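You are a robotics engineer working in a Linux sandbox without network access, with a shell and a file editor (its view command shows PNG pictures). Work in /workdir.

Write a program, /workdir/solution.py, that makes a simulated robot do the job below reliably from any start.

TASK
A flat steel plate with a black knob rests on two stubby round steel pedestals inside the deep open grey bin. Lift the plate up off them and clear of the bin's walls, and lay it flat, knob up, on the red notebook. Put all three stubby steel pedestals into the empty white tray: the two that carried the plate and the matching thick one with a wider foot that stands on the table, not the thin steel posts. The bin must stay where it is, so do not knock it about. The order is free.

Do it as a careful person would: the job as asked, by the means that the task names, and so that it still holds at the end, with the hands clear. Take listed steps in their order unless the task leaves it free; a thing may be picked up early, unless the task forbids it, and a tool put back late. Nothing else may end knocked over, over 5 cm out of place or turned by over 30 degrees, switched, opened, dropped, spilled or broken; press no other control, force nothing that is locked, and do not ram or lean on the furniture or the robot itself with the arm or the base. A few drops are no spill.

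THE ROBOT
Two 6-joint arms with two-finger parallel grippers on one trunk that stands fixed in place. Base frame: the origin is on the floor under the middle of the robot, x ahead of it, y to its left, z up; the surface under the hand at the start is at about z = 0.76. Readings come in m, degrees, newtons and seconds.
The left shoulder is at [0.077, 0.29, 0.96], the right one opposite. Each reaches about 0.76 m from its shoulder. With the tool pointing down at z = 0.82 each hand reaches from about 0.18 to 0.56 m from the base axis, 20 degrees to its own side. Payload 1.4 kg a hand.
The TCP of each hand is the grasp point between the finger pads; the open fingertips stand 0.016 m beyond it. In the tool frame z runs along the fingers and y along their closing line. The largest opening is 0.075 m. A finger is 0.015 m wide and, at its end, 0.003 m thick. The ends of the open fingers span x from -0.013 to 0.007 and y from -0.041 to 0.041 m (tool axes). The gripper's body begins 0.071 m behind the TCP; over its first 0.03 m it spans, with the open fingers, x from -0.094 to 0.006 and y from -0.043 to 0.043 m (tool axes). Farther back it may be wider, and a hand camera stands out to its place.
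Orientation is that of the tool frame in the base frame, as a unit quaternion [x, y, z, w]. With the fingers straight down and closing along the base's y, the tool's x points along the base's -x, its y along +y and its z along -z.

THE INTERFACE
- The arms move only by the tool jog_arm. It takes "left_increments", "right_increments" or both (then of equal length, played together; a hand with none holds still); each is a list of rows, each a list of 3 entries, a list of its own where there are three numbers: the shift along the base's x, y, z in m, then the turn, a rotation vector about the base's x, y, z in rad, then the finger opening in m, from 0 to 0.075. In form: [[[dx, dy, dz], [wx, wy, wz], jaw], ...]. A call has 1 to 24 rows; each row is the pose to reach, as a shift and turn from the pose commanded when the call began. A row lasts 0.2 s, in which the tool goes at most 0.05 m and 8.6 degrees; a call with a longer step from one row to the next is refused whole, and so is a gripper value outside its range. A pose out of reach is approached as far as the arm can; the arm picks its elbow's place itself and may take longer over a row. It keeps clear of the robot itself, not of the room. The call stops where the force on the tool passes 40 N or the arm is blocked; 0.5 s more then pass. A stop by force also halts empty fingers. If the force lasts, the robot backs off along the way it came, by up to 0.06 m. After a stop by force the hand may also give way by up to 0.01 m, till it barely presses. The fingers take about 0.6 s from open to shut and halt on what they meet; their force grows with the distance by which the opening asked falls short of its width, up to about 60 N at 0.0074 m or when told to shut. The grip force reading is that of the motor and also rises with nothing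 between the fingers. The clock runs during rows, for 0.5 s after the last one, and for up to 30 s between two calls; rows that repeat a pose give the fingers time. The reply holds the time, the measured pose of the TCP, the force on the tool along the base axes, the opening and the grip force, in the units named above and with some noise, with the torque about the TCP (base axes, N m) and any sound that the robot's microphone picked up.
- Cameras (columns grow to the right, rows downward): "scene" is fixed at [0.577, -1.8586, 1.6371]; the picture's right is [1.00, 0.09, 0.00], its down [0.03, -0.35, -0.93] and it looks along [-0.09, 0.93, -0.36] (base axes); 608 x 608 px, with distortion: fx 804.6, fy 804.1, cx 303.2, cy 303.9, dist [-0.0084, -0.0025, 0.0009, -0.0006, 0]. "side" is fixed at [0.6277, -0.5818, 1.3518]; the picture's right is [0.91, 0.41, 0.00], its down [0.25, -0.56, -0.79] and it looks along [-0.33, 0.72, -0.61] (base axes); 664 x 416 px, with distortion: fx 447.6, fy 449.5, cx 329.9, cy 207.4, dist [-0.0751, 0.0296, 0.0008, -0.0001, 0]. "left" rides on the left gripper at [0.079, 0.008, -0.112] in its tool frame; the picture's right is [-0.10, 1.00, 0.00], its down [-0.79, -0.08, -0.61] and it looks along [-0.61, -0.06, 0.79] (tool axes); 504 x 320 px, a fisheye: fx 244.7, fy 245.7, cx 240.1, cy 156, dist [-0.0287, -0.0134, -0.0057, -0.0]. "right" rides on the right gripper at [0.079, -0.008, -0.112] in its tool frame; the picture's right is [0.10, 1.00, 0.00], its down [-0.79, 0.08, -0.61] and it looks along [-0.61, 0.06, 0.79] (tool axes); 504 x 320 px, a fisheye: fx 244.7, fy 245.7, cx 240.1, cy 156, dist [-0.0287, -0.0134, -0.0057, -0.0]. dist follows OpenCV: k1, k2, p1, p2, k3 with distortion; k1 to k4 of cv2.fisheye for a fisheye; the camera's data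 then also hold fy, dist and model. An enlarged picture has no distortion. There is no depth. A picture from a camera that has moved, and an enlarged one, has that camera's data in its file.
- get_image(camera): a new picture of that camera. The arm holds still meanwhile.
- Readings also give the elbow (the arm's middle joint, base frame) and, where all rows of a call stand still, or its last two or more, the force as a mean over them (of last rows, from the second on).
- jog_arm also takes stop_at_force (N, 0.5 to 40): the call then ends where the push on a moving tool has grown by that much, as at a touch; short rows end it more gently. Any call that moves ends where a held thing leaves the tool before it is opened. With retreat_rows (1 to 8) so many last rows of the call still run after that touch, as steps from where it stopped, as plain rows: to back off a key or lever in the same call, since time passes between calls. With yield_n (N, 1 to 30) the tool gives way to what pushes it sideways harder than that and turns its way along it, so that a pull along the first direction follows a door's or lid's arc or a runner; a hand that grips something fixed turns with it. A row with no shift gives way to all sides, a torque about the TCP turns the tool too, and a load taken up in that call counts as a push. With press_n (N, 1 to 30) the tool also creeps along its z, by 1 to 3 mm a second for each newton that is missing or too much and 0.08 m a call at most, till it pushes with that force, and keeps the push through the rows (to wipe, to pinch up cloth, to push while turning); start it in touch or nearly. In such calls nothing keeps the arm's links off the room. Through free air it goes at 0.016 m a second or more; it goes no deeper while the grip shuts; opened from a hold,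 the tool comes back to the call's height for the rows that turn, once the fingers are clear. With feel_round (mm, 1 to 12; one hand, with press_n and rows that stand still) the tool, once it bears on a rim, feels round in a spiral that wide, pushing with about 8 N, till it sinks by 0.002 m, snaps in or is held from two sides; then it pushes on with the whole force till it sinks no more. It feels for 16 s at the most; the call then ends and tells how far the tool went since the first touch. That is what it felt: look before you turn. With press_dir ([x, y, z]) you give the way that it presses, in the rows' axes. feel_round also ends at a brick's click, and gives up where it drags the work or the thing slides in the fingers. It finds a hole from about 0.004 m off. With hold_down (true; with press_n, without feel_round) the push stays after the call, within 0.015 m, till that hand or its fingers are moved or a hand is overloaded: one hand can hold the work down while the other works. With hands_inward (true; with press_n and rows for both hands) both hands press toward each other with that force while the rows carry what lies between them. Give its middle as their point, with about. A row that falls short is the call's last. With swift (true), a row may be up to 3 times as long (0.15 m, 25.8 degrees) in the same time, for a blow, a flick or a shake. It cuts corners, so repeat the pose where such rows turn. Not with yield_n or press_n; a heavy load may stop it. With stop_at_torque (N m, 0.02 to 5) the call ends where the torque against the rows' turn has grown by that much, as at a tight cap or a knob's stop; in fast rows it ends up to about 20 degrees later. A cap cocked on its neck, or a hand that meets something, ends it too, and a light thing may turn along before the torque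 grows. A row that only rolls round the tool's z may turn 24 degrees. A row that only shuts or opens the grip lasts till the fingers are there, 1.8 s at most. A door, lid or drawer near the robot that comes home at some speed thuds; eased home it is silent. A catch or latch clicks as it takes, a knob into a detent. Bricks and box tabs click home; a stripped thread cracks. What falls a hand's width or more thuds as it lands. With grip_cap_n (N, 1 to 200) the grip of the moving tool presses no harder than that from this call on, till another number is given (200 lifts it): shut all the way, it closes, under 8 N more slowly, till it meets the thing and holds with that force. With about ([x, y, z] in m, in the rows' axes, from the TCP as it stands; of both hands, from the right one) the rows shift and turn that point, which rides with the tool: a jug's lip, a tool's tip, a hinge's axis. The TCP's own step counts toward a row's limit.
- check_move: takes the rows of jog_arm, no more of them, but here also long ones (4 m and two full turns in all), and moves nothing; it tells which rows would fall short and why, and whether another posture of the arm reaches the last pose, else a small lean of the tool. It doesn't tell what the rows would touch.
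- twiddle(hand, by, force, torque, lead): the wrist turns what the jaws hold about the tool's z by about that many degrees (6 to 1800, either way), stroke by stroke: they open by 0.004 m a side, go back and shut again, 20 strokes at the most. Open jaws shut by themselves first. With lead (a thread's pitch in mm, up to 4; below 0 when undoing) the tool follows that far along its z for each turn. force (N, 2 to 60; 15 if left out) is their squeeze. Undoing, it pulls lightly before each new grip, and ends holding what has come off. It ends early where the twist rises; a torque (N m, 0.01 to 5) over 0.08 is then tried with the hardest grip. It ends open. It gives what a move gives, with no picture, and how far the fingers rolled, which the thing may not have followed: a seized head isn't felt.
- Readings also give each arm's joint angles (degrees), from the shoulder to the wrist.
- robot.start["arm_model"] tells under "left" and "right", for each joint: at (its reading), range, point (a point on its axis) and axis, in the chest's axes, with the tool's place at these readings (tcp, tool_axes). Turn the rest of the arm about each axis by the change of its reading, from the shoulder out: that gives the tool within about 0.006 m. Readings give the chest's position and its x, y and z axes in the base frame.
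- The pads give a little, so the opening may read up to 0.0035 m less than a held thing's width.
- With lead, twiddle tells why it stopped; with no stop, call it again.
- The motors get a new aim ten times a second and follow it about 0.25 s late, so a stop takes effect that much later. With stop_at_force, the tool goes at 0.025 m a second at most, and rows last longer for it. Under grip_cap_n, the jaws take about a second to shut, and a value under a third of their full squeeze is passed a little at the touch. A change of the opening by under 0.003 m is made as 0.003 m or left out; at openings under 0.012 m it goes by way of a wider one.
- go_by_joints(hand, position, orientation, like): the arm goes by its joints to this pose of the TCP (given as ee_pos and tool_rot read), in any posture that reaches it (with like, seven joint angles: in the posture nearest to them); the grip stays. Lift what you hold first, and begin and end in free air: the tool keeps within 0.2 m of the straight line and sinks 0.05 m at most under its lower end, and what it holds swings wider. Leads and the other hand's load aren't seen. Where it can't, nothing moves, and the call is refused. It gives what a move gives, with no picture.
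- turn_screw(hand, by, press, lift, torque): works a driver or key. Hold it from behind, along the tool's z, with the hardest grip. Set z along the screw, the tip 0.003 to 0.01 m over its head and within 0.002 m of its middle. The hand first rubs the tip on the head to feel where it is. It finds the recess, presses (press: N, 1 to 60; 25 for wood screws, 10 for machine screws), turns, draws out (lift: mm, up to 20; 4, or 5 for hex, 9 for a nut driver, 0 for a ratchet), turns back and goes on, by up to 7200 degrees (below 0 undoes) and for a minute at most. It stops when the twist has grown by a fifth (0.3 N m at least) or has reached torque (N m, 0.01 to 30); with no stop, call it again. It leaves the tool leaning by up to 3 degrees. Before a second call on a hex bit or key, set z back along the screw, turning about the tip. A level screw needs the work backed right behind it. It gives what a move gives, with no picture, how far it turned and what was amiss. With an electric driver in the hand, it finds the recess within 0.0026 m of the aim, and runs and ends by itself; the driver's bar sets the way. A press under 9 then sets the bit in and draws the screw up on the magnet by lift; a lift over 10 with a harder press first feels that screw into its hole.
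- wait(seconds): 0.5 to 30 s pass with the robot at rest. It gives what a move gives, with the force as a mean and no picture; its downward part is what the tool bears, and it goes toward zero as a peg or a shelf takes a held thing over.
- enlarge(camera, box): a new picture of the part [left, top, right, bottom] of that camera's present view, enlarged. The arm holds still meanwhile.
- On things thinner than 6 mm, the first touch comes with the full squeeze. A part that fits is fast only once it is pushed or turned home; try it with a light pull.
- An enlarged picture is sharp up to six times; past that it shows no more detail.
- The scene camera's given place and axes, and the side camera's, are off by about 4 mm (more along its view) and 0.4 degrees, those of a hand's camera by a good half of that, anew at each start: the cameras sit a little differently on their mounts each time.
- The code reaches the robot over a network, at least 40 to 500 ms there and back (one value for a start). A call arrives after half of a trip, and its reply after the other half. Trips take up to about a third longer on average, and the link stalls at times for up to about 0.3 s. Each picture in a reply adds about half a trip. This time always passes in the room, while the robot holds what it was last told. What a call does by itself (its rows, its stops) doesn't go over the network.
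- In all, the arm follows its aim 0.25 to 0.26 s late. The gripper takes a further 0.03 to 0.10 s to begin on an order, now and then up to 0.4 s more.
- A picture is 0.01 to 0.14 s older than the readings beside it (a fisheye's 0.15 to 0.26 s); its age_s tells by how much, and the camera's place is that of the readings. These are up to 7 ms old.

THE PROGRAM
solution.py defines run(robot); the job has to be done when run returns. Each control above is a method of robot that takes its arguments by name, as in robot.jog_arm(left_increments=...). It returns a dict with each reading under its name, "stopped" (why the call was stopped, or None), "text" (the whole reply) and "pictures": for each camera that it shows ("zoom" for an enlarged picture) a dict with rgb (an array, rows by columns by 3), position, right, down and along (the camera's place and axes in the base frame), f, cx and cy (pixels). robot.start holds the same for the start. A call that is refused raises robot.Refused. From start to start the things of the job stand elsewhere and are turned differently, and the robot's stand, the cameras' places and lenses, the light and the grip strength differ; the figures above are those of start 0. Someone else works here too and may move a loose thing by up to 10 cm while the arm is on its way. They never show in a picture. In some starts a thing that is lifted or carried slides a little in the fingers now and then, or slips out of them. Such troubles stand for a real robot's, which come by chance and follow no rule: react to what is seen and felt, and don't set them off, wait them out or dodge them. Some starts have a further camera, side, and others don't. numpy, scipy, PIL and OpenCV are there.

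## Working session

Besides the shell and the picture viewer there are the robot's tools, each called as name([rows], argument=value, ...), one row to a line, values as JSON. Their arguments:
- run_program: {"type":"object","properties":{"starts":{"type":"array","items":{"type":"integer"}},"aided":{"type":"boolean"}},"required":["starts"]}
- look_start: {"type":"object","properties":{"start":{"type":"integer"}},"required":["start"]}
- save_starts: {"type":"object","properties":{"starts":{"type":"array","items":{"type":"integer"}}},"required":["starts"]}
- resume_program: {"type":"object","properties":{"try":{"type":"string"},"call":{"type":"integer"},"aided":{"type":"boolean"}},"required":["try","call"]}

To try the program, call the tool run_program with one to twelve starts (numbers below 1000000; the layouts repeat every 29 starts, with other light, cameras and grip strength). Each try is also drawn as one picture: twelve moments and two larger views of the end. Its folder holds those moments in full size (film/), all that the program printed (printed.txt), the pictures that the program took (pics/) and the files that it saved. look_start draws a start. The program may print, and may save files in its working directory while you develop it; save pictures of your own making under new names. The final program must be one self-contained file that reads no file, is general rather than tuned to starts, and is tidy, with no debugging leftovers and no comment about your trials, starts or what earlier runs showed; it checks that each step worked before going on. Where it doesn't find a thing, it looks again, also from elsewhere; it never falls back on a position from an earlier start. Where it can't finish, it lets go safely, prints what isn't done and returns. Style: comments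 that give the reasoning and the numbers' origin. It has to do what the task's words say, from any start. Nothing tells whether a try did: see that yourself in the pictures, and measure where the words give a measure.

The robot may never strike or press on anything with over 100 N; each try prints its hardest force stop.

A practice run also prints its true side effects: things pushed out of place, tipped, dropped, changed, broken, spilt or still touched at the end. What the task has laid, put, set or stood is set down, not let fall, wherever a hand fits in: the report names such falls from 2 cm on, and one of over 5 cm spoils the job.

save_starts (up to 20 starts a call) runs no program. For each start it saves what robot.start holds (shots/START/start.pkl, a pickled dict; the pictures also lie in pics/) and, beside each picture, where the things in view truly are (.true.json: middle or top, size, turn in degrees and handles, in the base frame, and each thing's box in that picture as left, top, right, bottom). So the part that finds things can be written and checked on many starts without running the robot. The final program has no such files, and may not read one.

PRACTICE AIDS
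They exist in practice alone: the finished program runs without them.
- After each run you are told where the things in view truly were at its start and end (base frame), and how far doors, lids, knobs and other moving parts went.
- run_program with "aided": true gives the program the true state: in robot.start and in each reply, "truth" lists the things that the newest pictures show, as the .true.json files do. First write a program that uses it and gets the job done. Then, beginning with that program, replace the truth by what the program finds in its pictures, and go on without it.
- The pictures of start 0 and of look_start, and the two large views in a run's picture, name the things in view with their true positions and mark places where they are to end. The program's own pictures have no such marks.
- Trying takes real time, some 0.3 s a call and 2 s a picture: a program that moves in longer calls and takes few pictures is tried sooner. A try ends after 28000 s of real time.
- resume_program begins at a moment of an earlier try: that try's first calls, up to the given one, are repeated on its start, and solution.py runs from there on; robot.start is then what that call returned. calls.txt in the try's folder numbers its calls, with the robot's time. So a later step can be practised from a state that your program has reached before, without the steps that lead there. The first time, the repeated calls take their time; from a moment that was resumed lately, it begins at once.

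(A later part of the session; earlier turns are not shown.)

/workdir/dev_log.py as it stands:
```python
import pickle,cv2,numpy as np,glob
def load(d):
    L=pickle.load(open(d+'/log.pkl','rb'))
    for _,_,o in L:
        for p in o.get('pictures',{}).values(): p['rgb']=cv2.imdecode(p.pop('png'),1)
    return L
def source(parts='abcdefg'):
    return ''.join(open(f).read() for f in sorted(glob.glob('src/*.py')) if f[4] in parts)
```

```bash
cd /workdir && cat src/e_plan.py
```

```text
# ------------------------------------------------------------------------- planning
def block(frame, middle, half, top, rounding=0.0, bottom=0.0):
    """An upright obstacle, whose plan is a rectangle in that frame, grown by the rounding."""
    return (*(frame[:2] + turn(UP, frame[3])[:2, :2] @ middle), frame[3], *half, rounding, top, bottom)


def wall_blocks(frame, half, thick, top, front):
    x, y = half
    return [block(frame, (-x, 0), (thick, y), top), block(frame, (x, 0), (thick, y), top),
            block(frame, (0, y), (x, thick), top), block(frame, (0, -y), (x, thick), front)]


def scene_blocks(scene, carried=None):
    """All that a hand must keep clear of, except the thing that it carries.

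    Flat tops are entered 5 mm too low, since the finger ends work that close above them.
    """
    blocks = [block(BASE, (0.5, 0), (1, 1), TABLE - 0.005),
              block(BASE, (scene.far_edge() + 0.2, 0), (0.2, 1), TABLE + 0.2),     # a bottle's height
              block(BASE, (0, 0), (0.18, 0.5), 0.91),          # the beam that carries the arms
              block(scene.book, (0, 0), BOOK_HALF, BOOK_TOP - 0.005),
              *scene.walls()]
    for thing in scene.things():
        if thing is not carried:
            blocks += thing.blocks()
    return blocks


def crowding(blocks, points, radii=0.0):
    """Risk that a set of balls touches a block: 1 just before it, falling by e every 4 mm.

    That is about the error of a position here, from the pictures and friction together.
    """
    x, y, z = np.moveaxis(points, -1, 0).astype(np.float32)
    radii, total = np.float32(radii), 0
    for bx, by, yaw, half_x, half_y, rounding, top, bottom in np.array(blocks, np.float32):
        u = np.maximum(abs((x - bx) * np.cos(yaw) + (y - by) * np.sin(yaw)) - half_x, 0)
        v = np.maximum(abs((y - by) * np.cos(yaw) - (x - bx) * np.sin(yaw)) - half_y, 0)
        side, height = np.maximum(np.sqrt(u * u + v * v) - rounding, 0), z - z.clip(bottom, top)
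        gap = (np.sqrt(side * side + height * height) - radii).min(-1)
        total = total + np.exp(-gap / 0.004) + 2 * (gap <= 0)
    return total


def higher_than(height, blocks):
    """What is no higher than a load's underside is its support, not an obstacle."""
    return [b for b in blocks if b[6] > height + 0.002]


def strain(play):
    """Risk of a pose near the end of the reach, where a stretched arm follows badly."""
    return np.exp(np.minimum((0.002 - play) / 0.006, 5))


class Router:
    """Rates poses and finds ways for one hand, with or without a load, among blocks."""

    def __init__(self, arm, blocks, jaw, load=None):
        other_hand = block(BASE, (arm.parking[0] - 0.04, -arm.parking[1]), (0, 0), 2.0, 0.13)
        self.arm, self.blocks, self.hand, self.load = arm, [*blocks, other_hand], hand_shape(jaw), load

    def hand_risk(self, poses):
        q, play = self.arm.solve(poses)
        total = strain(play)
        ok = total < 3                                         # the others need no closer look
        # Balls of 5 cm cover the two wrist motors and the lower forearm.
        grip, _, joints = self.arm.chain.forward(q[ok])
        forearm = np.linspace(joints[:, 3], joints[:, 2], 6, axis=1)[:, :3]
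        links = np.concatenate([joints[:, 4:5], forearm], 1) + (poses[ok, :3] - grip)[:, None]
        points = np.concatenate([in_hand(poses[ok], self.hand[:, :3]), links], 1)
        total[ok] += crowding(self.blocks, points, np.r_[self.hand[:, 3], [0.05] * 4])
        return total

    def load_risk(self, poses, resting=None):
        """What is no higher than the load's underside in its resting pose is its support."""
        if self.load is None:
            return np.zeros(len(poses))
        support = 0 if resting is None else in_hand(resting, self.load)[:, 2].min()
        return crowding(higher_than(support, self.blocks), in_hand(poses, self.load))

    def escape(self, pose):
        """Poses up from one into free air, a centimetre apart, and their risks.

        Each step may shift and turn a little, to stay between the walls and within the
        reach, which shrinks with height.  Only near the thing must the fingers go straight.
        """
        moves = np.array([(x, y, 0.01, *turns) for turns in [(0, 0, 0), *0.05 * np.eye(3), *-0.05 * np.eye(3)]
                          for x, y in [(0, 0), *circle(0.003, 8), *circle(0.007, 8)]])
        detour = 5 * np.hypot(moves[:, 0], moves[:, 1]) + abs(moves[:, 3:]) @ (0.3, 0.6, 0.7)
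        touching = self.load_risk(pose[None], pose)            # a wall that it lies against
        poses, risks = [pose], [0.0]
        while poses[-1][2] < FREE_AIR:
            straight = len(poses) < (3 if self.load is None else 2)
            choice = poses[-1] + (moves[:1] if straight else moves)
            hand, load = self.hand_risk(choice), self.load_risk(choice, pose)
            best = np.argmin(hand + load + detour[:len(choice)])
            poses.append(choice[best])
            risks.append(hand[best] + max(load[best] - touching[0], 0))
        return np.array(poses), np.maximum.accumulate(risks)

    def route(self, start, goal):
        """The risk of the best way, and its three legs: up, across and down."""
        (up, up_risk), (down, down_risk) = self.escape(start), self.escape(goal)
        best = (np.inf,)
        for height in np.arange(max(start[2], goal[2]) + 0.03, FREE_AIR + 0.1, 0.01)[:20]:
            i, j = (min(np.searchsorted(leg[:, 2], height), len(leg) - 1) for leg in (up, down))
            across = densify(np.array([up[i], down[j]]), 0.008, 0.06)
            # On the move the hand may sag by a centimetre; twice that is a little safer.
            level, sagged, low = ((self.hand_risk(way) + self.load_risk(way)).max()
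                                  for way in (across, raised(across, -0.012), raised(across, -0.025)))
            risk = max(up_risk[i], down_risk[j], level, sagged)
            cost = risk + 0.1 * min(low, 1) + 0.5 * height
            if cost < best[0]:
                best = (cost, risk, (up[:i + 1], across, down[j::-1]))
        return best[1:]


class Carry(NamedTuple):
    cost: float = np.inf                # risk, awkwardness and dislike of the result together
    risk: float = np.inf
    arm: Arm = None
    thing: Thing = None
    pick: np.ndarray = None
    place: np.ndarray = None
    load: np.ndarray = None             # the thing's hull in tool axes


def plan_carry(arm, scene, thing, spots, dislike):
    """The best way for this arm to carry a thing to one of the spots (x, y, z of a support).

    `dislike(frame)` is the cost of leaving it in that frame.  The tilt changes from the pick
    to the place by as much as the thing leans, so that it comes down level.
    """
    tilts, headings = np.radians(np.arange(-24, 50, 4)), np.radians(np.arange(-120, 121, 5))
    rest, hull = scene_blocks(scene, thing), thing.hull()
    empty = Router(arm, rest, JAW_OPEN)

    def hand_costs(poses):
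        flat = poses.reshape(-1, 6)
        grip = flat[0, :3]
        # It must be possible to lift there as well: over the rim, if it is in the bin.
        lift = BIN_RIM + 0.02 - grip[2] - hull[:, 2].min() if scene.in_bin(grip) else 0.03
        risk = empty.hand_risk(flat) + 0.2 * np.tanh(strain(arm.solve(raised(flat, lift))[1]))
        outward = np.arctan2(*(grip - arm.chain.points[0])[1::-1])
        comfort = 0.2 * flat[:, 4] ** 2 + 0.02 * (flat[:, 3] - outward) ** 2 + 0.6 * abs(flat[:, 5])
        return (risk + comfort).reshape(poses.shape[:-1])

    picks = grid(*thing.grip()[:, None], headings, tilts, spread(0.63, 0.09))
    # A roll lowers one finger and swings both ends towards the wall: the hand makes up for it.
    heading, roll = picks[:, 3], picks[:, 5]
    picks[:, :3] += np.c_[thing.SWAY * np.sin(roll) * np.sin(heading),
                          -thing.SWAY * np.sin(roll) * np.cos(heading), 0.006 * abs(roll)]
    picks = picks.reshape(len(headings), len(tilts), -1, 6)
    axis, up = (vector @ tool_axes(picks) for vector in (thing.axis(), thing.up()))
    # The tilt at which it would hang level.  Outside these bounds the hand meets the plate.
    slants = np.arctan2(-up[..., 0], -up[..., 2])
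    # The closing line should be square to the thing's axis; the fingers put a little right.
    pick_costs = np.where((slants < -0.44) | (slants > 1.15), np.inf,
                          hand_costs(picks) + (axis[..., 1] / thing.SKEW) ** 2)
    best_roll = (*np.indices(pick_costs.shape[:2]), pick_costs.argmin(2))
    picks, slants, pick_costs = picks[best_roll], slants[best_roll], pick_costs[best_roll]
    if pick_costs.min() > 3:
        return Carry()
    # A plate that leans a lot may be brought down on one edge, to tip flat from there.
    miss = np.maximum(abs(tilts - slants[..., None]) - 0.036, 0)
    lean_costs = (miss / (thing.DROOP + 0.6 * thing.lean())) ** 2
    grips = spots - hull[:, 2].min() * UP
    places = np.array([grid(*grip[:, None], headings, tilts, [0]).reshape(picks.shape) for grip in grips])
    place_costs = np.array([hand_costs(poses) for poses in places])
    turns = np.r_[headings[0] - headings[:0:-1], headings - headings[0]]
    hulls = hull @ turn(UP, turns).swapaxes(1, 2)
    load_costs = np.array([crowding(higher_than(spot[2], rest), grip + hulls)
                           + [dislike(np.r_[spot, thing.frame[3] + angle, 0, 0]) for angle in turns]
                           for spot, grip in zip(spots, grips)])
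    index = np.arange(len(headings))
    load_costs = load_costs[:, index - index[:, None] + index[-1]]
    options = []
    for t, u in np.ndindex(len(tilts), len(tilts)):
        # Axes of the table: spot, heading at the pick, heading at the place.
        costs = (pick_costs[:, t] + lean_costs[:, t, u])[:, None] + place_costs[:, None, :, u] + load_costs
        s, a, b = np.unravel_index(costs.argmin(), costs.shape)
        options.append((costs.min(), picks[a, t], slants[a, t], places[s, b, u], spots[s]))
    best = Carry()
    for cost, pick, slant, place, spot in sorted(options, key=lambda option: option[0])[:6 + int(30 * thing.lean())]:
        if cost < min(best.cost, 3):
            load = hull @ tool_axes(np.r_[pick[:4], slant, 0])
            place = raised(place, spot[2] - in_hand(place, load)[:, 2].min())
            loaded = Router(arm, rest, 2 * POST_R, load)
            risk = max(loaded.route(pick, place)[0], *empty.hand_risk(np.array([pick, place])),
                       loaded.load_risk(place[None], place)[0])
            if cost + risk < best.cost:
                best = Carry(cost + risk, risk, arm, thing, pick, place, load)
    return best


def plan_drag(arm, scene, pedestal):
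    """The best way for this arm to draw a pedestal off the bin's walls, with a fingertip on it."""
    # One that lies across the bin can be gripped only in the half next to the robot.
    way = (scene.bin[:3] - (0.04 * pedestal.axis()[0] ** 2, 0, 0) - pedestal.grip()) * (1, 1, 0)
    way /= np.linalg.norm(way)
    # The farther behind the crest the finger comes down, the farther it rolls the pedestal.
    table = grid([0, 0.003, 0.006], spread(2.1, 0.17), np.arange(-0.42, 0.85, 0.14), spread(0.63, 0.09))
    behind, starts = table[:, :1], np.c_[np.zeros((len(table), 3)), table[:, 1:]]
    corners = in_hand(starts, grid([-0.01, 0.007], [-0.004, 0.004], [0.016]) - GRIP)
    lowness = np.exp(-corners[..., 2:] / 0.002)
    starts[:, :3] = pedestal.crest() - behind * way - (lowness * corners).sum(1) / lowness.sum(1)
    ends = starts + np.r_[0.04 * way, 0, 0, 0]
    router = Router(arm, scene_blocks(scene, pedestal), JAW_NARROW)
    costs = router.hand_risk(starts) + router.hand_risk(ends) + 100 * (0.006 - behind[:, 0])
    best = Carry()
    for k in costs.argsort()[:6]:
        risk = max(*router.hand_risk(np.array([starts[k], ends[k]])),
                   *(router.escape(pose)[1][-1] for pose in (starts[k], ends[k])))
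        if costs[k] + risk < best.cost:
            best = Carry(costs[k] + risk, risk, arm, pedestal, starts[k], ends[k])
    return best
```

```bash
cd /workdir && cat src/f_job.py src/z_dev_drop2.py src/z_dev_drop.py src/z_dev_log.py src/z_dev_run.py
```

```text
# -------------------------------------------------------------------------- the job
def viewpoint(arm, target, heading):
    """A pose in free air, facing about that way, from which the hand's camera sees a target."""
    poses = grid([0], [0], [FREE_AIR], heading + spread(1.0, 0.1), spread(0.35, 0.035) + 0.35, [0])
    headings, tilts = poses[:, 3:5].T
    camera = apply(tool_axes(poses), arm.mount)
    # The fingers leave the picture free from 2 to 33 degrees ahead of their own direction.
    ahead = (FREE_AIR + camera[:, 2] - target[2]) * np.tan(tilts + 0.36)
    poses[:, :2] = target[:2] - camera[:, :2] - ahead[:, None] * np.c_[np.cos(headings), np.sin(headings)]
    cost = (abs(headings - heading) + tilts + strain(arm.solve(poses)[1] - 0.01)
            + 50 * np.maximum(0.28 - poses[:, 0], 0))          # nearer is the robot's own beam
    return poses[cost.argmin()]


class Job:
    def __init__(self, robot):
        self.robot = robot
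        self.left, self.right = Arm(robot, "left"), Arm(robot, "right")
        self.scene = Scene()
        self.last = None                    # the arm that worked last, once both are calibrated
        self.focus = None                   # where it last was at work

    # ---- looking
    def tour(self, arm, swing):
        """Pictures of one arm's side of the bench; it ends out of the other arm's way."""
        scene = self.scene
        tray, bin_, book = (np.r_[usual if frame is None else frame[:2], TRAY_RIM] for frame, usual in (
            (scene.tray, (0.5, 0.05)), (scene.bin, (0.5, -0.15)), (scene.book, (0.47, 0.28))))
        tray = tray - (0.03, 0, 0)                             # with the bench in front of it
        if arm is self.right:
            targets = [(tray, 0.15), (bin_ + (0, 0.02, 0.03), 0.7), (bin_ + (0, -0.02, 0.03), 1.45)]
        else:
            targets = [(tray, -0.3), (tray, -1.2), (book, -0.3)]
        if self.focus is not None and arm is self.last:
            targets = [(self.focus, heading) for heading in (-0.5, 0.5)] + targets
        views = []
        arm.jaw = JAW_WIDE
        for target, heading in targets:
            arm.fly(viewpoint(arm, target, heading + swing))
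            seen = arm.look(None if target is book else target)
            views += seen if len(seen[0].holes) else []
        arm.fly(arm.parking)
        return views

    def prepare(self, swing):
        """Calibrate both arms and bring them into one frame; gives their pictures."""
        for arm in (self.left, self.right):
            arm.fly(raised(arm.pose(), max(arm.parking[2] - arm.pose()[2], 0)), arm.parking)
        views = {}
        for arm in (self.right, self.left):
            views[arm] = [view for view in arm.look() if len(view.holes)] + self.tour(arm, swing)
            if len(arm.sightings) < 3:
                raise Trouble(f"the {arm.side} camera doesn't show the bench well enough")
            arm.fit_mount(views[arm])
            arm.count_cells()
        self.left.renumber(grid_offset(views[self.right], views[self.left]))
        self.last = self.right
        return views[self.right] + views[self.left]

    def survey(self, swing):
        other = self.left if self.last is self.right else self.right
        return self.tour(self.last, swing) + self.tour(other, swing)

    # ---- deciding
    def plate_is_done(self):
        """Level, at the notebook's height, and with nearly all of it on the notebook."""
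        plate = self.scene.plate
        return (plate.lean() < 0.05 and abs(plate.frame[2] - BOOK_TOP) < 0.006
                and inside(self.scene.book, (0.02, 0.025), plate.frame))

    def undone(self):
        missing = 3 - sum(map(self.scene.in_tray, self.scene.pedestals))
        return (([] if self.plate_is_done() else ["the plate is not on the notebook"])
                + ([f"{missing} of the pedestals are not in the tray"] if missing else []))

    def errands(self):
        """What could be carried next, best first, as (thing, spots, dislike)."""
        scene, plate = self.scene, self.scene.plate

        def spots(frame, xs, ys, z):
            return to_world(frame, grid(xs, ys, [z - TABLE]))

        if not self.plate_is_done():
            yield (plate, spots(scene.book, [0], [0], BOOK_TOP),
                   lambda frame: 3 * wrap(frame[3] - scene.book[3], np.pi) ** 2)
            # Neither arm may reach both the plate and the notebook.  The empty tray, between
            # them, is the one free place large enough to change hands.
            if plate.lean() < 0.2 and np.linalg.norm(plate.frame[:2] - scene.tray[:2]) > 0.05:
                shifts = spread(0.03, 0.015)
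                yield plate, spots(scene.tray, shifts, shifts, TRAY_RIM), self.wobble
            # A leaning plate is first laid flat on the bench, to be gripped anew.
            if plate.lean() > 0.05 or scene.in_bin(plate.frame):
                yield (plate, self.bare_spots(plate.frame, 2),
                       lambda frame: 8 * (1 - self.bareness(to_world(frame, Plate.BASE))))
            return
        # The back of the bin allows the least tilt, so the least reach: it has first choice.
        waiting = sorted((p for p in scene.pedestals if not scene.in_tray(p)),
                         key=lambda p: -to_frame(scene.bin, p.frame)[1] if scene.in_bin(p.frame) else 1)
        for pedestal in waiting:
            # Three rows 44 mm apart leave room for the fingers between any two pedestals.
            # The far row is filled first if it can be: the near one is open to any grip.
            yield (pedestal, spots(scene.tray, spread(0.044, 0.022), spread(0.02, 0.01), TRAY_FLOOR),
                   lambda frame: (15 * abs(wrap(to_frame(scene.tray, frame)[0], 0.044))
                                  + (scene.tray[0] + 0.044 - frame[0])))
        # A grip that fits the bin may not reach the tray: then it is changed on the bench.
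        for pedestal in waiting:
            if np.linalg.norm(pedestal.frame[:2] - scene.tray[:2]) > 0.17 or scene.in_bin(pedestal.frame):
                yield pedestal, self.bare_spots(scene.tray - (0.05, 0, 0, 0, 0, 0), 1), lambda _: 0.4

    def wobble(self, frame):
        """Cost of resting the plate on the tray's rim, from how well its middle is supported."""
        rim = to_world(self.scene.tray, TRAY_SHAPE[:, :3])
        under = rim[inside(frame, np.subtract(PLATE_HALF, 0.006), rim), :2]    # 6 mm for errors
        if len(under) < 3:
            return 9
        margin = cv2.pointPolygonTest(cv2.convexHull(under.astype(np.float32)), tuple(frame[:2]), True)
        return np.exp(min((0.012 - margin) / 0.008, 3))

    def bareness(self, points):
        """The share of some points that lie where the bench's holes have been seen."""
        return np.mean([tuple(cell) in self.scene.bare for cell in np.round(points[:, :2] / PITCH).astype(int)])

    def bare_spots(self, near, cells):
        """The nearest places on the bench with so many bare cells to every side."""
        around = PITCH * grid(spread(cells, 1), spread(cells, 1))
        places = PITCH * np.array(sorted(self.scene.bare))
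        places = places[[self.bareness(place + around) > 0.95 for place in places]]
        places = places[np.linalg.norm(places - near[:2], axis=1).argsort()[:24]]
        return np.c_[places, np.full(len(places), TABLE)]

    def choose(self, daring):
        """The first errand that is easy for an arm, or else the least costly one."""
        best = Carry()
        for thing, spots, dislike in self.errands():
            plans = [plan_carry(arm, self.scene, thing, spots, dislike) for arm in (self.left, self.right) if len(spots)]
            print("   choice", thing.NAME, [(round(float(c[0]), 2), round(float(c[1]), 2)) for c in plans])  # DEV
            best = min([best] + [plan for plan in plans if plan.risk < daring], key=lambda plan: plan.cost)
            if best.cost < 0.7 and best.risk < 0.25:           # over 5.5 mm of room everywhere
                break
        return best

    def work(self, daring):
        """Carry the next thing; or, if no grip fits, make room for one."""
        scene, plan = self.scene, self.choose(daring)
        if plan.arm is not None:
            return self.carry(plan)
        # A standing pedestal may topple when it is drawn, so that is the last resort.
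        stuck = [p for p in scene.pedestals if scene.in_bin(p.frame) and self.plate_is_done()
                 and (isinstance(p, FallenPedestal) or daring > 1.4)]
        plans = [plan_drag(arm, scene, p) for p in stuck for arm in (self.left, self.right)]
        plan = min([plan, *plans], key=lambda plan: plan.cost)
        if plan.risk > 2 * daring:                             # it has to work close to a wall
            raise Trouble("there is no safe way to go on")
        return self.drag(plan)

    # ---- carrying
    def approach(self, plan, jaw):
        """Go to a thing and look at it once more.  Gives the last 3 cm of the way to it."""
        arm, thing = plan.arm, plan.thing
        self.last, self.focus = arm, thing.grip()
        _, (up, across, down) = Router(arm, scene_blocks(self.scene), jaw).route(arm.pose(), plan.pick)
        # The last look is from 6 cm above, or from higher up if the bin's wall is in the way.
        top = (thing.grip() + 0.006 * UP)[None, None]
        shown = [k for k in range(len(down) - 6) if Finder([], self.scene.bin).sight(arm.view_from(down[k]), top)[1] > 0]
        hover = max(shown, default=0)
        arm.jaw = jaw
        arm.fly(*up[1:], *across)
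        if shown:
            arm.follow(down[:hover + 1], rest=2)
            finder = Finder(arm.look(), self.scene.bin)
            shifts = grid(spread(0.008, 0.001), spread(0.008, 0.001), [0], [0], [0], [0])
            scores = finder.score(thing.SHAPE, thing.frame + shifts)
            print("   hover", len(down) - 1 - hover, round(float(scores.max()), 2), (1e3 * shifts[scores.argmax()][:2]).round(1))  # DEV
            if scores.max() < 0.16:                            # an empty place scores about 0.1
                raise Trouble(f"the {thing.NAME} is no longer there")
            if scores.max() > 0.3:                             # else too little of it shows
                down = down + shifts[scores.argmax()]
        arm.follow(down[hover:-3], 0.01)
        arm.settle(down[-4])                                   # the last pose above the thing
        return down[-4:]

    def pick_up(self, plan):
        """Gives the pose of the grip."""
        arm, thing, down = plan.arm, plan.thing, self.approach(plan, JAW_OPEN)
        arm.follow(down, 0.01)
        arm.settle(down[-1])
        arm.set_jaw(0)
        print("   grip", arm.width(), arm.reply[arm.side + "_grasp_force"], (1e3 * (arm.pose() - down[-1])).round(1))  # DEV
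        if not thing.WIDTHS[0] < arm.width() < thing.WIDTHS[1]:
            raise Trouble(f"the fingers missed the {thing.NAME}")
        return down[-1]

    def drag(self, plan):
        """Slowly, or the pedestal would roll on to the other wall."""
        print(f"{plan.arm.robot.now:.0f}s CARRY DRAG", plan.arm.side, plan.thing.frame.round(3), (plan.pick * [1, 1, 1, 57.3, 57.3, 57.3]).round(3), (plan.place - plan.pick)[:2].round(3), round(float(plan.risk), 2))  # DEV
        arm, down = plan.arm, self.approach(plan, JAW_NARROW)
        arm.follow(down[:-1], 0.01)
        arm.settle(down[-2])
        # Asked for 6 mm more than it can go, the soft arm rests on it with a few newtons.
        start = raised(down[-1], -0.006)
        arm.follow([down[-2], start], 0.004)
        print("     press", (1e3 * (arm.pose() - down[-1])).round(1), arm.reply[arm.side + "_ft_force"])  # DEV
        arm.follow([start, start + plan.place - plan.pick], 0.002)
        print("     drawn", (1e3 * (arm.pose() - down[-1])).round(1), arm.reply[arm.side + "_ft_force"])  # DEV

    def lower(self, arm, place, reach):
        """Go down from 24 mm above a pose till the hand stops following; gives its height there.

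        The force reading is mostly friction, but the soft arm simply stays behind its
        command.  Well above the expected height, a short stall may be mere backlash.
        """
        step, heights = 0.004, []
        arm.settle(raised(place, 0.024), 0.002)
        for level in np.arange(0.02, -reach, -step):
            arm.play([arm.solve(raised(place, level))[0] + arm.bias], rest=0)
            heights.append(arm.pose()[2] - place[2])
            print(f"     down {level * 1e3:.0f}", (1e3 * (arm.pose() - place)).round(1), arm.reply[arm.side + "_ft_force"])  # DEV
            steps = 2 if abs(heights[-1]) < 0.006 else 6
            if len(heights) > steps and heights[-1 - steps] - heights[-1] < 0.2 * steps * step:
                break
        # Take back the push, or the hand would spring down as the fingers open.
        arm.play([arm.solve(raised(place, level + (steps - 0.5) * step))[0] + arm.bias], rest=0)
        return heights[-1]

    def deliver(self, arm, router, start, place):
        _, (up, across, down) = router.route(start, place)
        arm.creep(up)
        arm.settle(up[-1], 0.005)
        arm.follow(across)
        print("   across", arm.width(), (1e3 * (arm.pose() - across[-1])).round(1))  # DEV
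        arm.creep(down[:-3])
        if self.lower(arm, place, 0.06) > 0.019:               # more than a grip can slide
            raise Trouble("something is in the way of the load")
        arm.set_jaw(JAW_OPEN)
        print("     open", (1e3 * (arm.pose() - place)).round(1), arm.reply[arm.side + "_ft_force"], arm.width())  # DEV

    def carry(self, plan):
        arm, thing, scene = plan.arm, plan.thing, self.scene
        print(f"{arm.robot.now:.0f}s CARRY", arm.side, type(thing).__name__, (plan.pick * [1, 1, 1, 57.3, 57.3, 57.3]).round(3), (plan.place * [1, 1, 1, 57.3, 57.3, 57.3]).round(3), round(float(plan.risk), 2))  # DEV
        pick = self.pick_up(plan)
        router = Router(arm, scene_blocks(scene, thing), 2 * POST_R, plan.load)
        try:
            self.deliver(arm, router, pick, plan.place)
        except Trouble as trouble:
            if not arm.holds():
                raise
            print("Putting it back, as", trouble)
            self.deliver(arm, router, arm.pose(), pick)
        finally:
            # Set down or lost, it is now somewhere below the hand.
            thing.frame[:2] = arm.pose()[:2]
            self.focus = np.r_[thing.frame[:2], TABLE + POST_H / 2]

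    def withdraw(self, arm):
        """Let go, on whatever lies below if something is still held, and rise into free air."""
        if arm.holds():
            self.lower(arm, raised(arm.pose(), -0.024), arm.pose()[2] - TABLE)
        if arm.jaw == 0:
            arm.set_jaw(JAW_OPEN)
        if arm.pose()[2] < FREE_AIR - 0.015:
            arm.bias = arm.command - arm.joints()              # start from just where it is
            way = Router(arm, scene_blocks(self.scene), arm.jaw).escape(arm.pose())[0]
            narrow = len(way) if self.scene.in_bin(way[0]) else 5
            arm.creep(way[:narrow])
            if len(way) > narrow:
                arm.follow(way[narrow - 1:])

    def run(self):
        """Look, do the next thing, and look again, till the pictures show the job done."""
        undone, failures = ["nothing has been moved"], 0
        for _ in range(25):                                    # five times what it takes if all goes well
            # After a failure it looks from other sides, and accepts less room round the hand.
            swing, daring = (0, 0.25, -0.25, 0.5, -0.5, 0)[failures], min(0.6 + 0.3 * failures, 1.5)
            try:
                if self.last is None:
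                    views = self.prepare(swing)
                else:
                    self.withdraw(self.last)
                    views = self.survey(swing)
                self.scene.update(views)
                undone = self.undone()
                if not undone:
                    print("Done: the plate lies on the notebook and three pedestals are in the tray.")
                    return
                self.work(daring)
                failures = 0
            except (Trouble, self.robot.Refused) as trouble:
                print(f"{self.robot.now:.0f}s", end=" ")  # DEV
                print(f"Trouble: {trouble}.")
                failures += 1
                if failures > 5:
                    break
        try:
            if self.last is not None:
                self.withdraw(self.last)
        except (Trouble, self.robot.Refused) as trouble:
            undone.append(f"the hand could not be taken clear, as {trouble}")
        print("Not done, as last seen:", "; ".join(undone) + ".")

def inject():
    """practice only: leave bin pedestals at the walls or toppled, again and again"""
    deliver = Job.deliver
    st = dict(n=0, rng=None)
    def deliver2(self, arm, router, start, place):
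        if st["rng"] is None:
            st["rng"] = np.random.default_rng(SEED + int(self.robot.start["pictures"]["left"]["rgb"].sum()))
        rng, sc = st["rng"], self.scene
        if not (st["n"] < len(MODES) and len(router.load) < 100 and sc.in_bin(start)):
            return deliver(self, arm, router, start, place)
        mode = MODES[st["n"]]
        empty = Router(arm, router.blocks[:-1], JAW_OPEN)
        lying = abs((router.load[:24].mean(0) @ tool_axes(start).T)[2]) < 0.012
        down_axis = router.load[:24].mean(0); down_axis /= np.linalg.norm(down_axis)
        goal = None
        for _ in range(12):
            if mode == "wall" and not lying:
                x, y = rng.choice([-1, 1]) * rng.uniform(0.04, 0.05), rng.choice([-1, 1, 1]) * rng.uniform(0.03, 0.093)
                P = grid([sc.bin[0] + x], [sc.bin[1] + y], [BIN_FLOOR + 0.03], spread(2.1, 0.09), place[4] + spread(0.21, 0.07), spread(0.54, 0.09))
                P[:, :3] += np.c_[0.016 * np.sin(P[:, 5]) * np.sin(P[:, 3]), -0.016 * np.sin(P[:, 5]) * np.cos(P[:, 3]), 0 * P[:, 0]]
                P[:, 2] += BIN_FLOOR + 0.002 - in_hand(P, router.load)[..., 2].min(1)
                cost = empty.hand_risk(P) + abs(P[:, 5]) + abs(P[:, 4] - place[4])
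            else:
                P = np.c_[sc.bin[:2] + rng.uniform(-1, 1, (3000, 2)) * (0.045, 0.08), np.full(3000, BIN_FLOOR + 0.05), rng.uniform(-2, 2, 3000), rng.uniform(-0.4, 1.1, 3000), rng.uniform(-0.8, 0.8, 3000)]
                P = P[(tool_axes(P) @ down_axis)[:, 2] > -0.62]
                cost = np.maximum(empty.hand_risk(P) + router.load_risk(P), 0.3)
            if len(P) and cost.min() < 1.6:
                g = P[cost.argmin()]
                if router.route(start, g)[0] < 1.6:
                    goal = g
                    break
        if goal is None:
            return deliver(self, arm, router, start, place)
        st["n"] += 1
        _, (up, across, down) = router.route(start, goal)
        arm.creep(up); arm.follow(across); arm.creep(down); arm.settle(goal)
        arm.set_jaw(JAW_OPEN)
        print("INJECTED", mode, (goal - np.r_[sc.bin[:2], 0, 0, 0, 0]).round(3))
    Job.deliver = deliver2
SEED, MODES = 0, ["wall", "wall", "wall", "topple", "topple", "topple"]
inject()

def inject():
    """practice only: let go of the load on the way, to exercise the recovery"""
    play, deliver = Arm.play, Job.deliver
    st = dict(n=0, left=-1, rng=None)
    def deliver2(self, arm, router, start, place):
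        if st["rng"] is None:
            st["rng"] = np.random.default_rng(int(self.robot.start["pictures"]["left"]["rgb"].sum()))
        plate = len(router.load) > 100
        st["left"] = -1
        if st["n"] < DROPS and st["rng"].random() < (P_PLATE if plate else P_PED):
            st["left"] = int(st["rng"].integers(2, 13 if self.scene.in_bin(start) else 7))
        try:
            return deliver(self, arm, router, start, place)
        finally:
            st["left"] = -1
    def play2(self, *a, **k):
        play(self, *a, **k)
        st["left"] -= 1
        if st["left"] == 0 and self.holds():
            st["n"] += 1
            print("INJECTED drop at", self.pose().round(3))
            self.set_jaw(0.036); self.set_jaw(0)
            raise Trouble("dropped on purpose")
    Arm.play, Job.deliver = play2, deliver2
DROPS, P_PLATE, P_PED = 2, 0.55, 0.5
inject()


# ---- development only
import pickle, time
class Logged:
    def __init__(self, robot):
        self._r = robot; self.start = robot.start; self.Refused = robot.Refused
        self.log = [("start", {}, robot.start)]; self.now = 0
    def __getattr__(self, name):
        f = getattr(self._r, name)
        def call(**kw):
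            o = f(**kw); self.log.append((name, kw, o)); self.now = o.get("time_s", self.now); return o
        return call
    def save(self):
        for _, _, o in self.log:
            o.pop("text", None)
            for p in o.get("pictures", {}).values():
                p["png"] = cv2.imencode(".png", p.pop("rgb"))[1]
        pickle.dump(self.log, open("log.pkl", "wb"))

def run(robot):
    np.set_printoptions(suppress=True, linewidth=200)
    robot = Logged(robot)
    import builtins
    notes = open("notes.txt", "w")
    def say(*a, **k):
        builtins.print(*a, file=notes, flush=True, **k)
        if not str(a[0]).startswith((" ", "offset")) and "CARRY" not in str(a[0]):
            builtins.print(*a, **k)
    run.__globals__["print"] = say
    try:
        Job(robot).run()
    finally:
        robot.save()
```

```bash
cd /workdir && export OMP_NUM_THREADS=1 OPENBLAS_NUM_THREADS=1; grep -E "CARRY|Trouble|Putting|INJECTED|grip|press|drawn|Done|Not done" runs/018_start2/notes.txt | sed 's/  */ /g' | cut -c1-170; cat dev_s3.py; cat dev_tr.py
```

```text
42s CARRY left Plate [ 0.437 -0.117 0.825 -30.002 28.002 0. ] [ 0.443 0.3 0.795 -35.003 28.002 0. ] 0.06
 grip 0.0229 52.1 [ 0.9 -0.4 -0.2 -0. 2.9 -5.6]
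158s CARRY right Pedestal [ 0.437 -0.112 0.793 90.007 24.002 0. ] [ 0.448 0.088 0.792 20.001 24.002 0. ] 0.03
 grip 0.0241 52.2 [-0.1 -0.8 -1.8 -1. -1.3 1.2]
INJECTED wall [-0.041 -0.053 0.798 -0.183 0.209 -0.54 ]
277s CARRY right Pedestal [ 0.437 -0.162 0.794 100.007 24.002 0. ] [ 0.448 0.088 0.792 20.001 24.002 0. ] 0.12
 grip 0.0241 52.1 [-0.5 -0.2 -1. -0.8 1.5 3.5]
INJECTED wall [ 0.039 0.033 0.798 1.643 0.419 -0.45 ]
390s CARRY right Pedestal [ 0.316 0.007 0.789 80.006 20.001 -10.314] [ 0.449 0.088 0.793 20.001 24.002 0. ] 0.08
 grip 0.0237 52.1 [ 1. 0.7 1.2 -5.1 7.4 -3.2]
441s Trouble: the right arm stopped in row 4 (right hand): the held thing left the tool; the commanded pose is now the measured one.
489s CARRY right Pedestal [ 0.318 -0.001 0.79 80.006 24.002 -15.471] [ 0.448 0.088 0.792 20.001 24.002 0. ] 0.05
 grip 0.0244 51.8 [ 1.7 4.7 4.6 -2.9 24. -9.2]
619s CARRY right Pedestal [ 0.39 -0.177 0.794 0. 0. -5.157] [ 0.325 0.05 0.788 80.006 0. 0. ] 0.15
 grip 0.0237 52.1 [ 0.5 0.2 0.3 -1.4 1.1 -0.2]
673s Trouble: the right arm stopped in row 3 (right hand): the held thing left the tool; the commanded pose is now the measured one.
724s CARRY right FallenPedestal [ 0.408 -0.145 0.784 85.006 12.001 15.471] [ 0.325 0.075 0.78 35.003 8.001 0. ] 0.18
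 grip 0.0241 52.1 [-1.1 -0.1 -0.9 1.5 2.1 6.2]
INJECTED topple [ 0.006 -0.013 0.814 1.221 0.654 -0.099]
838s CARRY right FallenPedestal [ 0.44 -0.098 0.784 80.006 24.002 -5.157] [ 0.325 0.1 0.779 45.003 20.001 0. ] 0.48
 grip 0.0237 52.3 [ 0.3 0.2 -0.3 -5.8 1.1 1. ]
INJECTED topple [-0.009 -0.029 0.814 1.447 0.233 0.088]
950s CARRY right FallenPedestal [ 0.425 -0.159 0.783 85.006 0. 0. ] [ 0.325 0.05 0.779 80.006 0. 0. ] 0.06
 grip 0.0237 51.6 [-1.5 -1. -2.1 2.4 0.1 6.5]
INJECTED topple [ 0.02 -0.013 0.814 1.514 -0.058 -0.289]
1070s CARRY right FallenPedestal [ 0.454 -0.141 0.784 85.006 4. -10.314] [ 0.325 0.075 0.779 25.002 4. 0. ] 0.08
 grip 0.0237 52.3 [-0.1 0.3 -0.2 3.5 2.4 -9.1]
1196s CARRY left FallenPedestal [ 0.327 0.075 0.779 25.002 0. 0. ] [0.404 0.098 0.784 0. 4. 0. ] 0.3
 grip 0.0237 51.9 [-1.1 0.9 -1.5 0.3 1. 3.2]
1318s Trouble: there is no safe way to go on.
1392s CARRY left Pedestal [ 0.478 -0.077 0.795 -105.008 0. 25.785] [ 0.325 0.15 0.788 -25.002 0. 0. ] 0.87
 grip 0.0237 51.8 [ 1.8 -2.7 4.8 -2.8 7.8 12.3]
1529s CARRY left Pedestal [ 0.325 0.15 0.789 -45.003 28.002 0. ] [ 0.493 0.078 0.793 -15.001 32.002 0. ] 0.13
 grip 0.0241 52.2 [ 0.1 -0.6 -0.2 2.3 3.8 -1.8]
Done: the plate lies on the notebook and three pedestals are in the tray.
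import pickle,sys,numpy as np
L=pickle.load(open(sys.argv[1]+'/log.pkl','rb'));a,b=map(float,sys.argv[2:4])
for i,(n,k,o) in enumerate(L):
    if n=='jog_arm' and a<=o['time_s']<=b:
        s=list(k)[0].split('_')[0];p=np.array(o[s+'_ee_pos'])
        print(i,o['time_s'],len(k[s+'_increments']),o[s+'_ee_pos'],o[s+'_ft_force'],o[s+'_gripper_width'],[(t['centre'],t['tilt']) for t in o.get('truth',[]) if t['name']=='tall pedestal' and np.linalg.norm(np.array(t['centre'])[:2]-p[:2])<.08],[t['centre'][:2] for t in o.get('truth',[]) if t['name']=='parts bin'])
import sys
from dev_log import *
for d in sys.argv[1:]:
    print('==',d);L=load(d);last={}
    for i,(n,k,o) in enumerate(L):
        if o.get('stopped') or o.get('heard'): 
            s=[kk for kk in k if 'incr' in kk][0].split('_')[0] if n=='jog_arm' else 'right'
            print(i,o.get('time_s'),'STOP',o.get('stopped'),o.get('heard'),o.get(s+'_ee_pos'),o.get(s+'_gripper_width'))
        for t in o.get('truth',[]):
            if t['name'] in('bath lid','tall pedestal','notebook','drying tray','parts bin') and 'centre' in t:
                key=(t['name'],)+tuple(np.round(np.array(t['centre'])/0.004))+(t['tilt']//4,)
                if key not in last and (n!='jog_arm' or o.get('stopped') or t['name']!='tall pedestal' and t['name']!='bath lid' or len(sys.argv)==2): last[key]=1;print(i,n[:3],t['name'],t['centre'],t['yaw'],'tilt',t['tilt'])
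```

```bash
cd /workdir && export OMP_NUM_THREADS=1 OPENBLAS_NUM_THREADS=1; for s in 7 19; do echo == $s; grep -E "CARRY|Trouble|Putting|INJECTED|grip|press|drawn|Done|Not done" runs/018_start$s/notes.txt | sed 's/  */ /g' | cut -c1-170; done
```

```text
== 7
41s CARRY right Plate [ 0.487 -0.142 0.824 95.007 28.002 0. ] [ 0.499 0.063 0.8 10.001 28.002 0. ] 0.03
 grip 0.0229 57.0 [ 0. 1. -1. 6. 5.2 -3.5]
155s CARRY left Plate [ 0.499 0.062 0.801 -10.001 20.001 0. ] [ 0.432 0.296 0.795 55.004 20.001 0. ] 0.05
 grip 0.0229 57.5 [-0.3 0.1 -4.1 -1.2 -3. -2.6]
263s CARRY right Pedestal [ 0.487 -0.136 0.792 90.007 24.002 0. ] [ 0.499 0.063 0.793 20.001 28.002 0. ] 0.03
285s Trouble: the pedestal is no longer there.
333s CARRY right Pedestal [ 0.487 -0.187 0.792 90.007 24.002 0. ] [ 0.499 0.064 0.793 20.001 28.002 0. ] 0.03
 grip 0.0242 57.6 [-0.1 0.1 -0.9 -0.9 -0.3 1.1]
388s Trouble: the right arm stopped in row 3 (right hand): the held thing left the tool; the commanded pose is now the measured one.
444s CARRY right Pedestal [ 0.457 -0.201 0.794 0. 12.001 -5.157] [ 0.456 0.054 0.793 5. 16.001 0. ] 0.1
 grip 0.0237 56.6 [-0.3 0.6 -1. -2.2 3.1 3.3]
INJECTED wall [-0.046 0.048 0.796 0. 0.069 0. ]
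543s CARRY left Pedestal [ 0.385 0.029 0.789 25.002 16.001 -5.157] [ 0.499 0.073 0.792 -15.001 16.001 0. ] 0.06
 grip 0.0242 56.9 [ 0.6 -0.3 0. -1.9 1.1 1.6]
657s CARRY right Pedestal [ 0.438 -0.091 0.791 0. 0. 0. ] [ 0.375 0.025 0.788 80.006 0. 0. ] 0.09
 grip 0.0237 57.0 [ 0.4 0.5 -0.3 -4.6 1. -0.8]
INJECTED wall [-0.042 0.065 0.797 0. 0. 0.27 ]
767s CARRY right Pedestal [ 0.438 -0.071 0.793 0. 0. 15.471] [ 0.375 0.05 0.789 35.003 4. 0. ] 0.11
 grip 0.0237 56.7 [-0.1 1.1 -0.1 -0.1 -4.2 1.5]
INJECTED topple [ 0.023 -0.058 0.814 1.255 0.949 -0.265]
888s CARRY right Pedestal [ 0.513 -0.081 0.794 -90.007 4. 10.314] [ 0.375 0.05 0.788 35.003 4. 0. ] 0.15
 grip 0.0242 56.8 [ 1.7 0.3 0.2 -1.3 -0.6 3.1]
INJECTED topple [ 0.036 -0.001 0.814 1.325 0.817 -0.588]
1020s CARRY right FallenPedestal [ 0.493 -0.208 0.783 70.005 16.001 -10.314] [ 0.455 0.053 0.783 20.001 16.001 0. ] 0.25
 grip 0.0239 56.6 [ 0.5 1.1 -0. -1.3 4.2 2. ]
INJECTED topple [-0.01 -0.045 0.814 1.569 0.444 0.277]
1132s CARRY right FallenPedestal [ 0.476 -0.168 0.783 85.006 16.001 0. ] [ 0.455 0.053 0.783 15.001 16.001 0. ] 0.17
 grip 0.0239 56.9 [-0.6 -0.4 -0.6 -1.5 -1.1 1.7]
1248s Trouble: there is no safe way to go on.
1311s Trouble: there is no safe way to go on.
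1374s CARRY right Pedestal [ 0.528 -0.112 0.795 75.006 28.002 -30.942] [ 0.544 0.054 0.793 5. 32.002 0. ] 1.07
 grip 0.0234 57.6 [ 3.2 3.4 10.7 -4.8 13.6 -11.4]
Done: the plate lies on the notebook and three pedestals are in the tray.
== 19
43s CARRY right Plate [ 0.537 -0.142 0.824 90.007 40.003 0. ] [ 0.549 0.063 0.8 5. 40.003 0. ] 0.03
 grip 0.0229 57.9 [ 0.1 0.3 -0.8 0.1 3.3 -1.3]
173s CARRY left Plate [ 0.549 0.065 0.8 -10.001 24.002 0. ] [ 0.512 0.331 0.795 -50.004 24.002 0. ] 0.05
 grip 0.0226 57.7 [-0.5 0.2 -3.2 1.2 -1.6 -1. ]
279s CARRY right Pedestal [ 0.537 -0.136 0.792 85.006 32.002 0. ] [ 0.548 0.063 0.793 20.001 36.003 0. ] 0.07
302s Trouble: the pedestal is no longer there.
354s CARRY right Pedestal [ 0.537 -0.187 0.793 85.006 32.002 0. ] [ 0.549 0.063 0.793 20.001 36.003 0. ] 0.03
 grip 0.0239 57.7 [ 1. 0.5 -1.1 1.9 0.5 -3.1]
INJECTED wall [ 0.042 -0.055 0.798 1.187 0.628 -0.54 ]
465s CARRY left Pedestal [ 0.406 0.023 0.788 -40.003 28.002 0. ] [ 0.548 0.063 0.792 -10.001 28.002 0. ] 0.02
 grip 0.0239 57.9 [-0. 0.2 -0.7 0. -1.7 1.1]
579s Trouble: there is no safe way to go on.
647s CARRY right Pedestal [ 0.58 -0.194 0.797 75.006 28.002 -30.942] [ 0.505 0.053 0.792 5. 28.002 0. ] 0.71
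 grip 0.0236 58.7 [ 11.5 2.8 11.7 -11.4 29.5 -41.7]
INJECTED wall [-0.038 0.057 0.798 1.643 0.699 0.27 ]
773s CARRY right Pedestal [ 0.49 -0.074 0.794 0. 0. 20.628] [ 0.425 0.025 0.789 85.006 4. 0. ] 0.14
 grip 0.0242 57.9 [ 0.6 0.8 1.8 3.4 -3.4 7. ]
INJECTED wall [ 0.036 0.033 0.798 -1.552 -0.07 0.36 ]
895s CARRY right Pedestal [ 0.573 -0.107 0.795 90.007 28.002 -20.628] [ 0.505 0.053 0.792 5. 28.002 0. ] 0.26
 grip 0.0242 58.2 [ 1.4 1. 1.1 1.3 7. -6.3]
INJECTED topple [-0.013 -0.044 0.814 1.157 -0.361 -0.372]
1022s CARRY right FallenPedestal [ 0.554 -0.185 0.785 80.006 20.001 -10.314] [ 0.425 0.05 0.779 30.002 16.001 0. ] 0.1
 grip 0.0236 58.5 [-0.4 -0.2 0.2 -1.1 9.8 -1.2]
INJECTED topple [-0.007 -0.023 0.814 0.515 0.269 -0.25 ]
1146s CARRY right FallenPedestal [ 0.519 -0.171 0.785 25.002 12.001 -10.314] [ 0.425 0.05 0.779 25.002 12.001 0. ] 0.55
 grip 0.0236 57.8 [-0. 0.1 -1.6 9. -0.1 -0.4]
INJECTED topple [-0.006 0.017 0.814 -1.302 0.197 0.097]
1272s CARRY right FallenPedestal [ 0.531 -0.115 0.778 100.007 24.002 0. ] [ 0.504 0.053 0.784 0. 28.002 0. ] 0.35
 grip 0.0239 57.7 [-0.6 -0.2 2.6 -3.1 0.1 -0.8]
1415s Trouble: there is no safe way to go on.
1477s CARRY right Pedestal [ 0.555 -0.054 0.794 100.007 48.004 -15.471] [ 0.593 0.073 0.793 20.001 44.003 0. ] 0.85
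 grip 0.0236 58.5 [-0.8 2.8 1.4 5. 16.1 -3.5]
Done: the plate lies on the notebook and three pedestals are in the tray.
```

```bash
cd /workdir && export OMP_NUM_THREADS=1 OPENBLAS_NUM_THREADS=1; cat > dev_b1.py <<'E'
import pickle,sys,numpy as np
for d in sys.argv[1:]:
    L=pickle.load(open(d+'/log.pkl','rb'));last=None
    print('==',d)
    for i,(n,k,o) in enumerate(L):
        for t in o.get('truth',[]):
            if t['name']=='parts bin':
                cur=(tuple(t['centre']),t['yaw'])
                if cur!=last:
                    s=list(k)[0].split('_')[0] if n=='jog_arm' else 'right'
                    print(i,n,o.get('time_s'),cur,o.get(s+'_ee_pos'),o.get(s+'_gripper_width'),o.get(s+'_ft_force'));last=cur
E
python3 dev_b1.py runs/018_start2 runs/018_start7 runs/018_start19
```

```text
== runs/018_start2
0 start 0.0 ((0.45, -0.1, 0.822), 0.0) [0.2714, -0.4497, 0.9909] 0.0751 [0.2, 0.2, 0.2]
681 jog_arm 1442.0 ((0.455, -0.1, 0.822), -1.0) [0.4914, -0.0631, 0.802] 0.0237 [-0.8, 0.0, 3.0]
== runs/018_start7
0 start 0.0 ((0.5, -0.15, 0.822), 0.0) [0.351, -0.1792, 0.9597] 0.0749 [0.7, -0.4, 0.3]
207 jog_arm 388.4 ((0.497, -0.15, 0.822), -1.0) [0.4753, -0.2092, 0.8221] 0.0 [0.7, -0.4, 0.7]
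697 jog_arm 1410.9 ((0.505, -0.149, 0.822), -1.0) [0.5448, -0.114, 0.8141] 0.0406 [-1.2, -0.4, 1.7]
702 jog_arm 1416.5 ((0.527, -0.149, 0.822), -2.0) [0.5432, -0.1139, 0.8214] 0.0234 [-0.8, 0.9, 3.9]
703 jog_arm 1418.4 ((0.519, -0.151, 0.822), 0.0) [0.5318, -0.1181, 0.823] 0.0234 [7.5, 4.5, -2.7]
704 jog_arm 1420.0 ((0.508, -0.153, 0.822), 4.0) [0.5138, -0.1271, 0.8348] 0.0234 [4.1, 2.3, -4.0]
== runs/018_start19
0 start 0.0 ((0.55, -0.15, 0.822), 0.0) [0.2601, -0.4687, 0.9959] 0.075 [-0.5, 0.1, -0.2]
340 jog_arm 694.5 ((0.575, -0.15, 0.822), 8.0) [0.6001, -0.2043, 0.8153] 0.0236 [-0.4, -0.9, 5.3]
342 jog_arm 699.0 ((0.562, -0.155, 0.822), 2.0) [0.5632, -0.2099, 0.8227] 0.0236 [2.7, 1.8, -4.4]
343 jog_arm 700.8 ((0.561, -0.155, 0.822), 2.0) [0.566, -0.2083, 0.8517] 0.0236 [-2.4, 0.1, -4.3]
352 jog_arm 714.5 ((0.552, -0.156, 0.822), 1.0) [0.5081, -0.097, 0.784] 0.0406 [-0.2, -2.0, 6.1]
353 jog_arm 715.9 ((0.551, -0.156, 0.822), 1.0) [0.5068, -0.0991, 0.7876] 0.0403 [-9.5, -2.6, 1.6]
354 jog_arm 717.7 ((0.55, -0.156, 0.822), 1.0) [0.5113, -0.0979, 0.8053] 0.0406 [1.0, -0.1, -0.6]
517 jog_arm 1072.0 ((0.551, -0.156, 0.822), 1.0) [0.5637, -0.1989, 0.7891] 0.0236 [-4.9, -0.2, 0.8]
```

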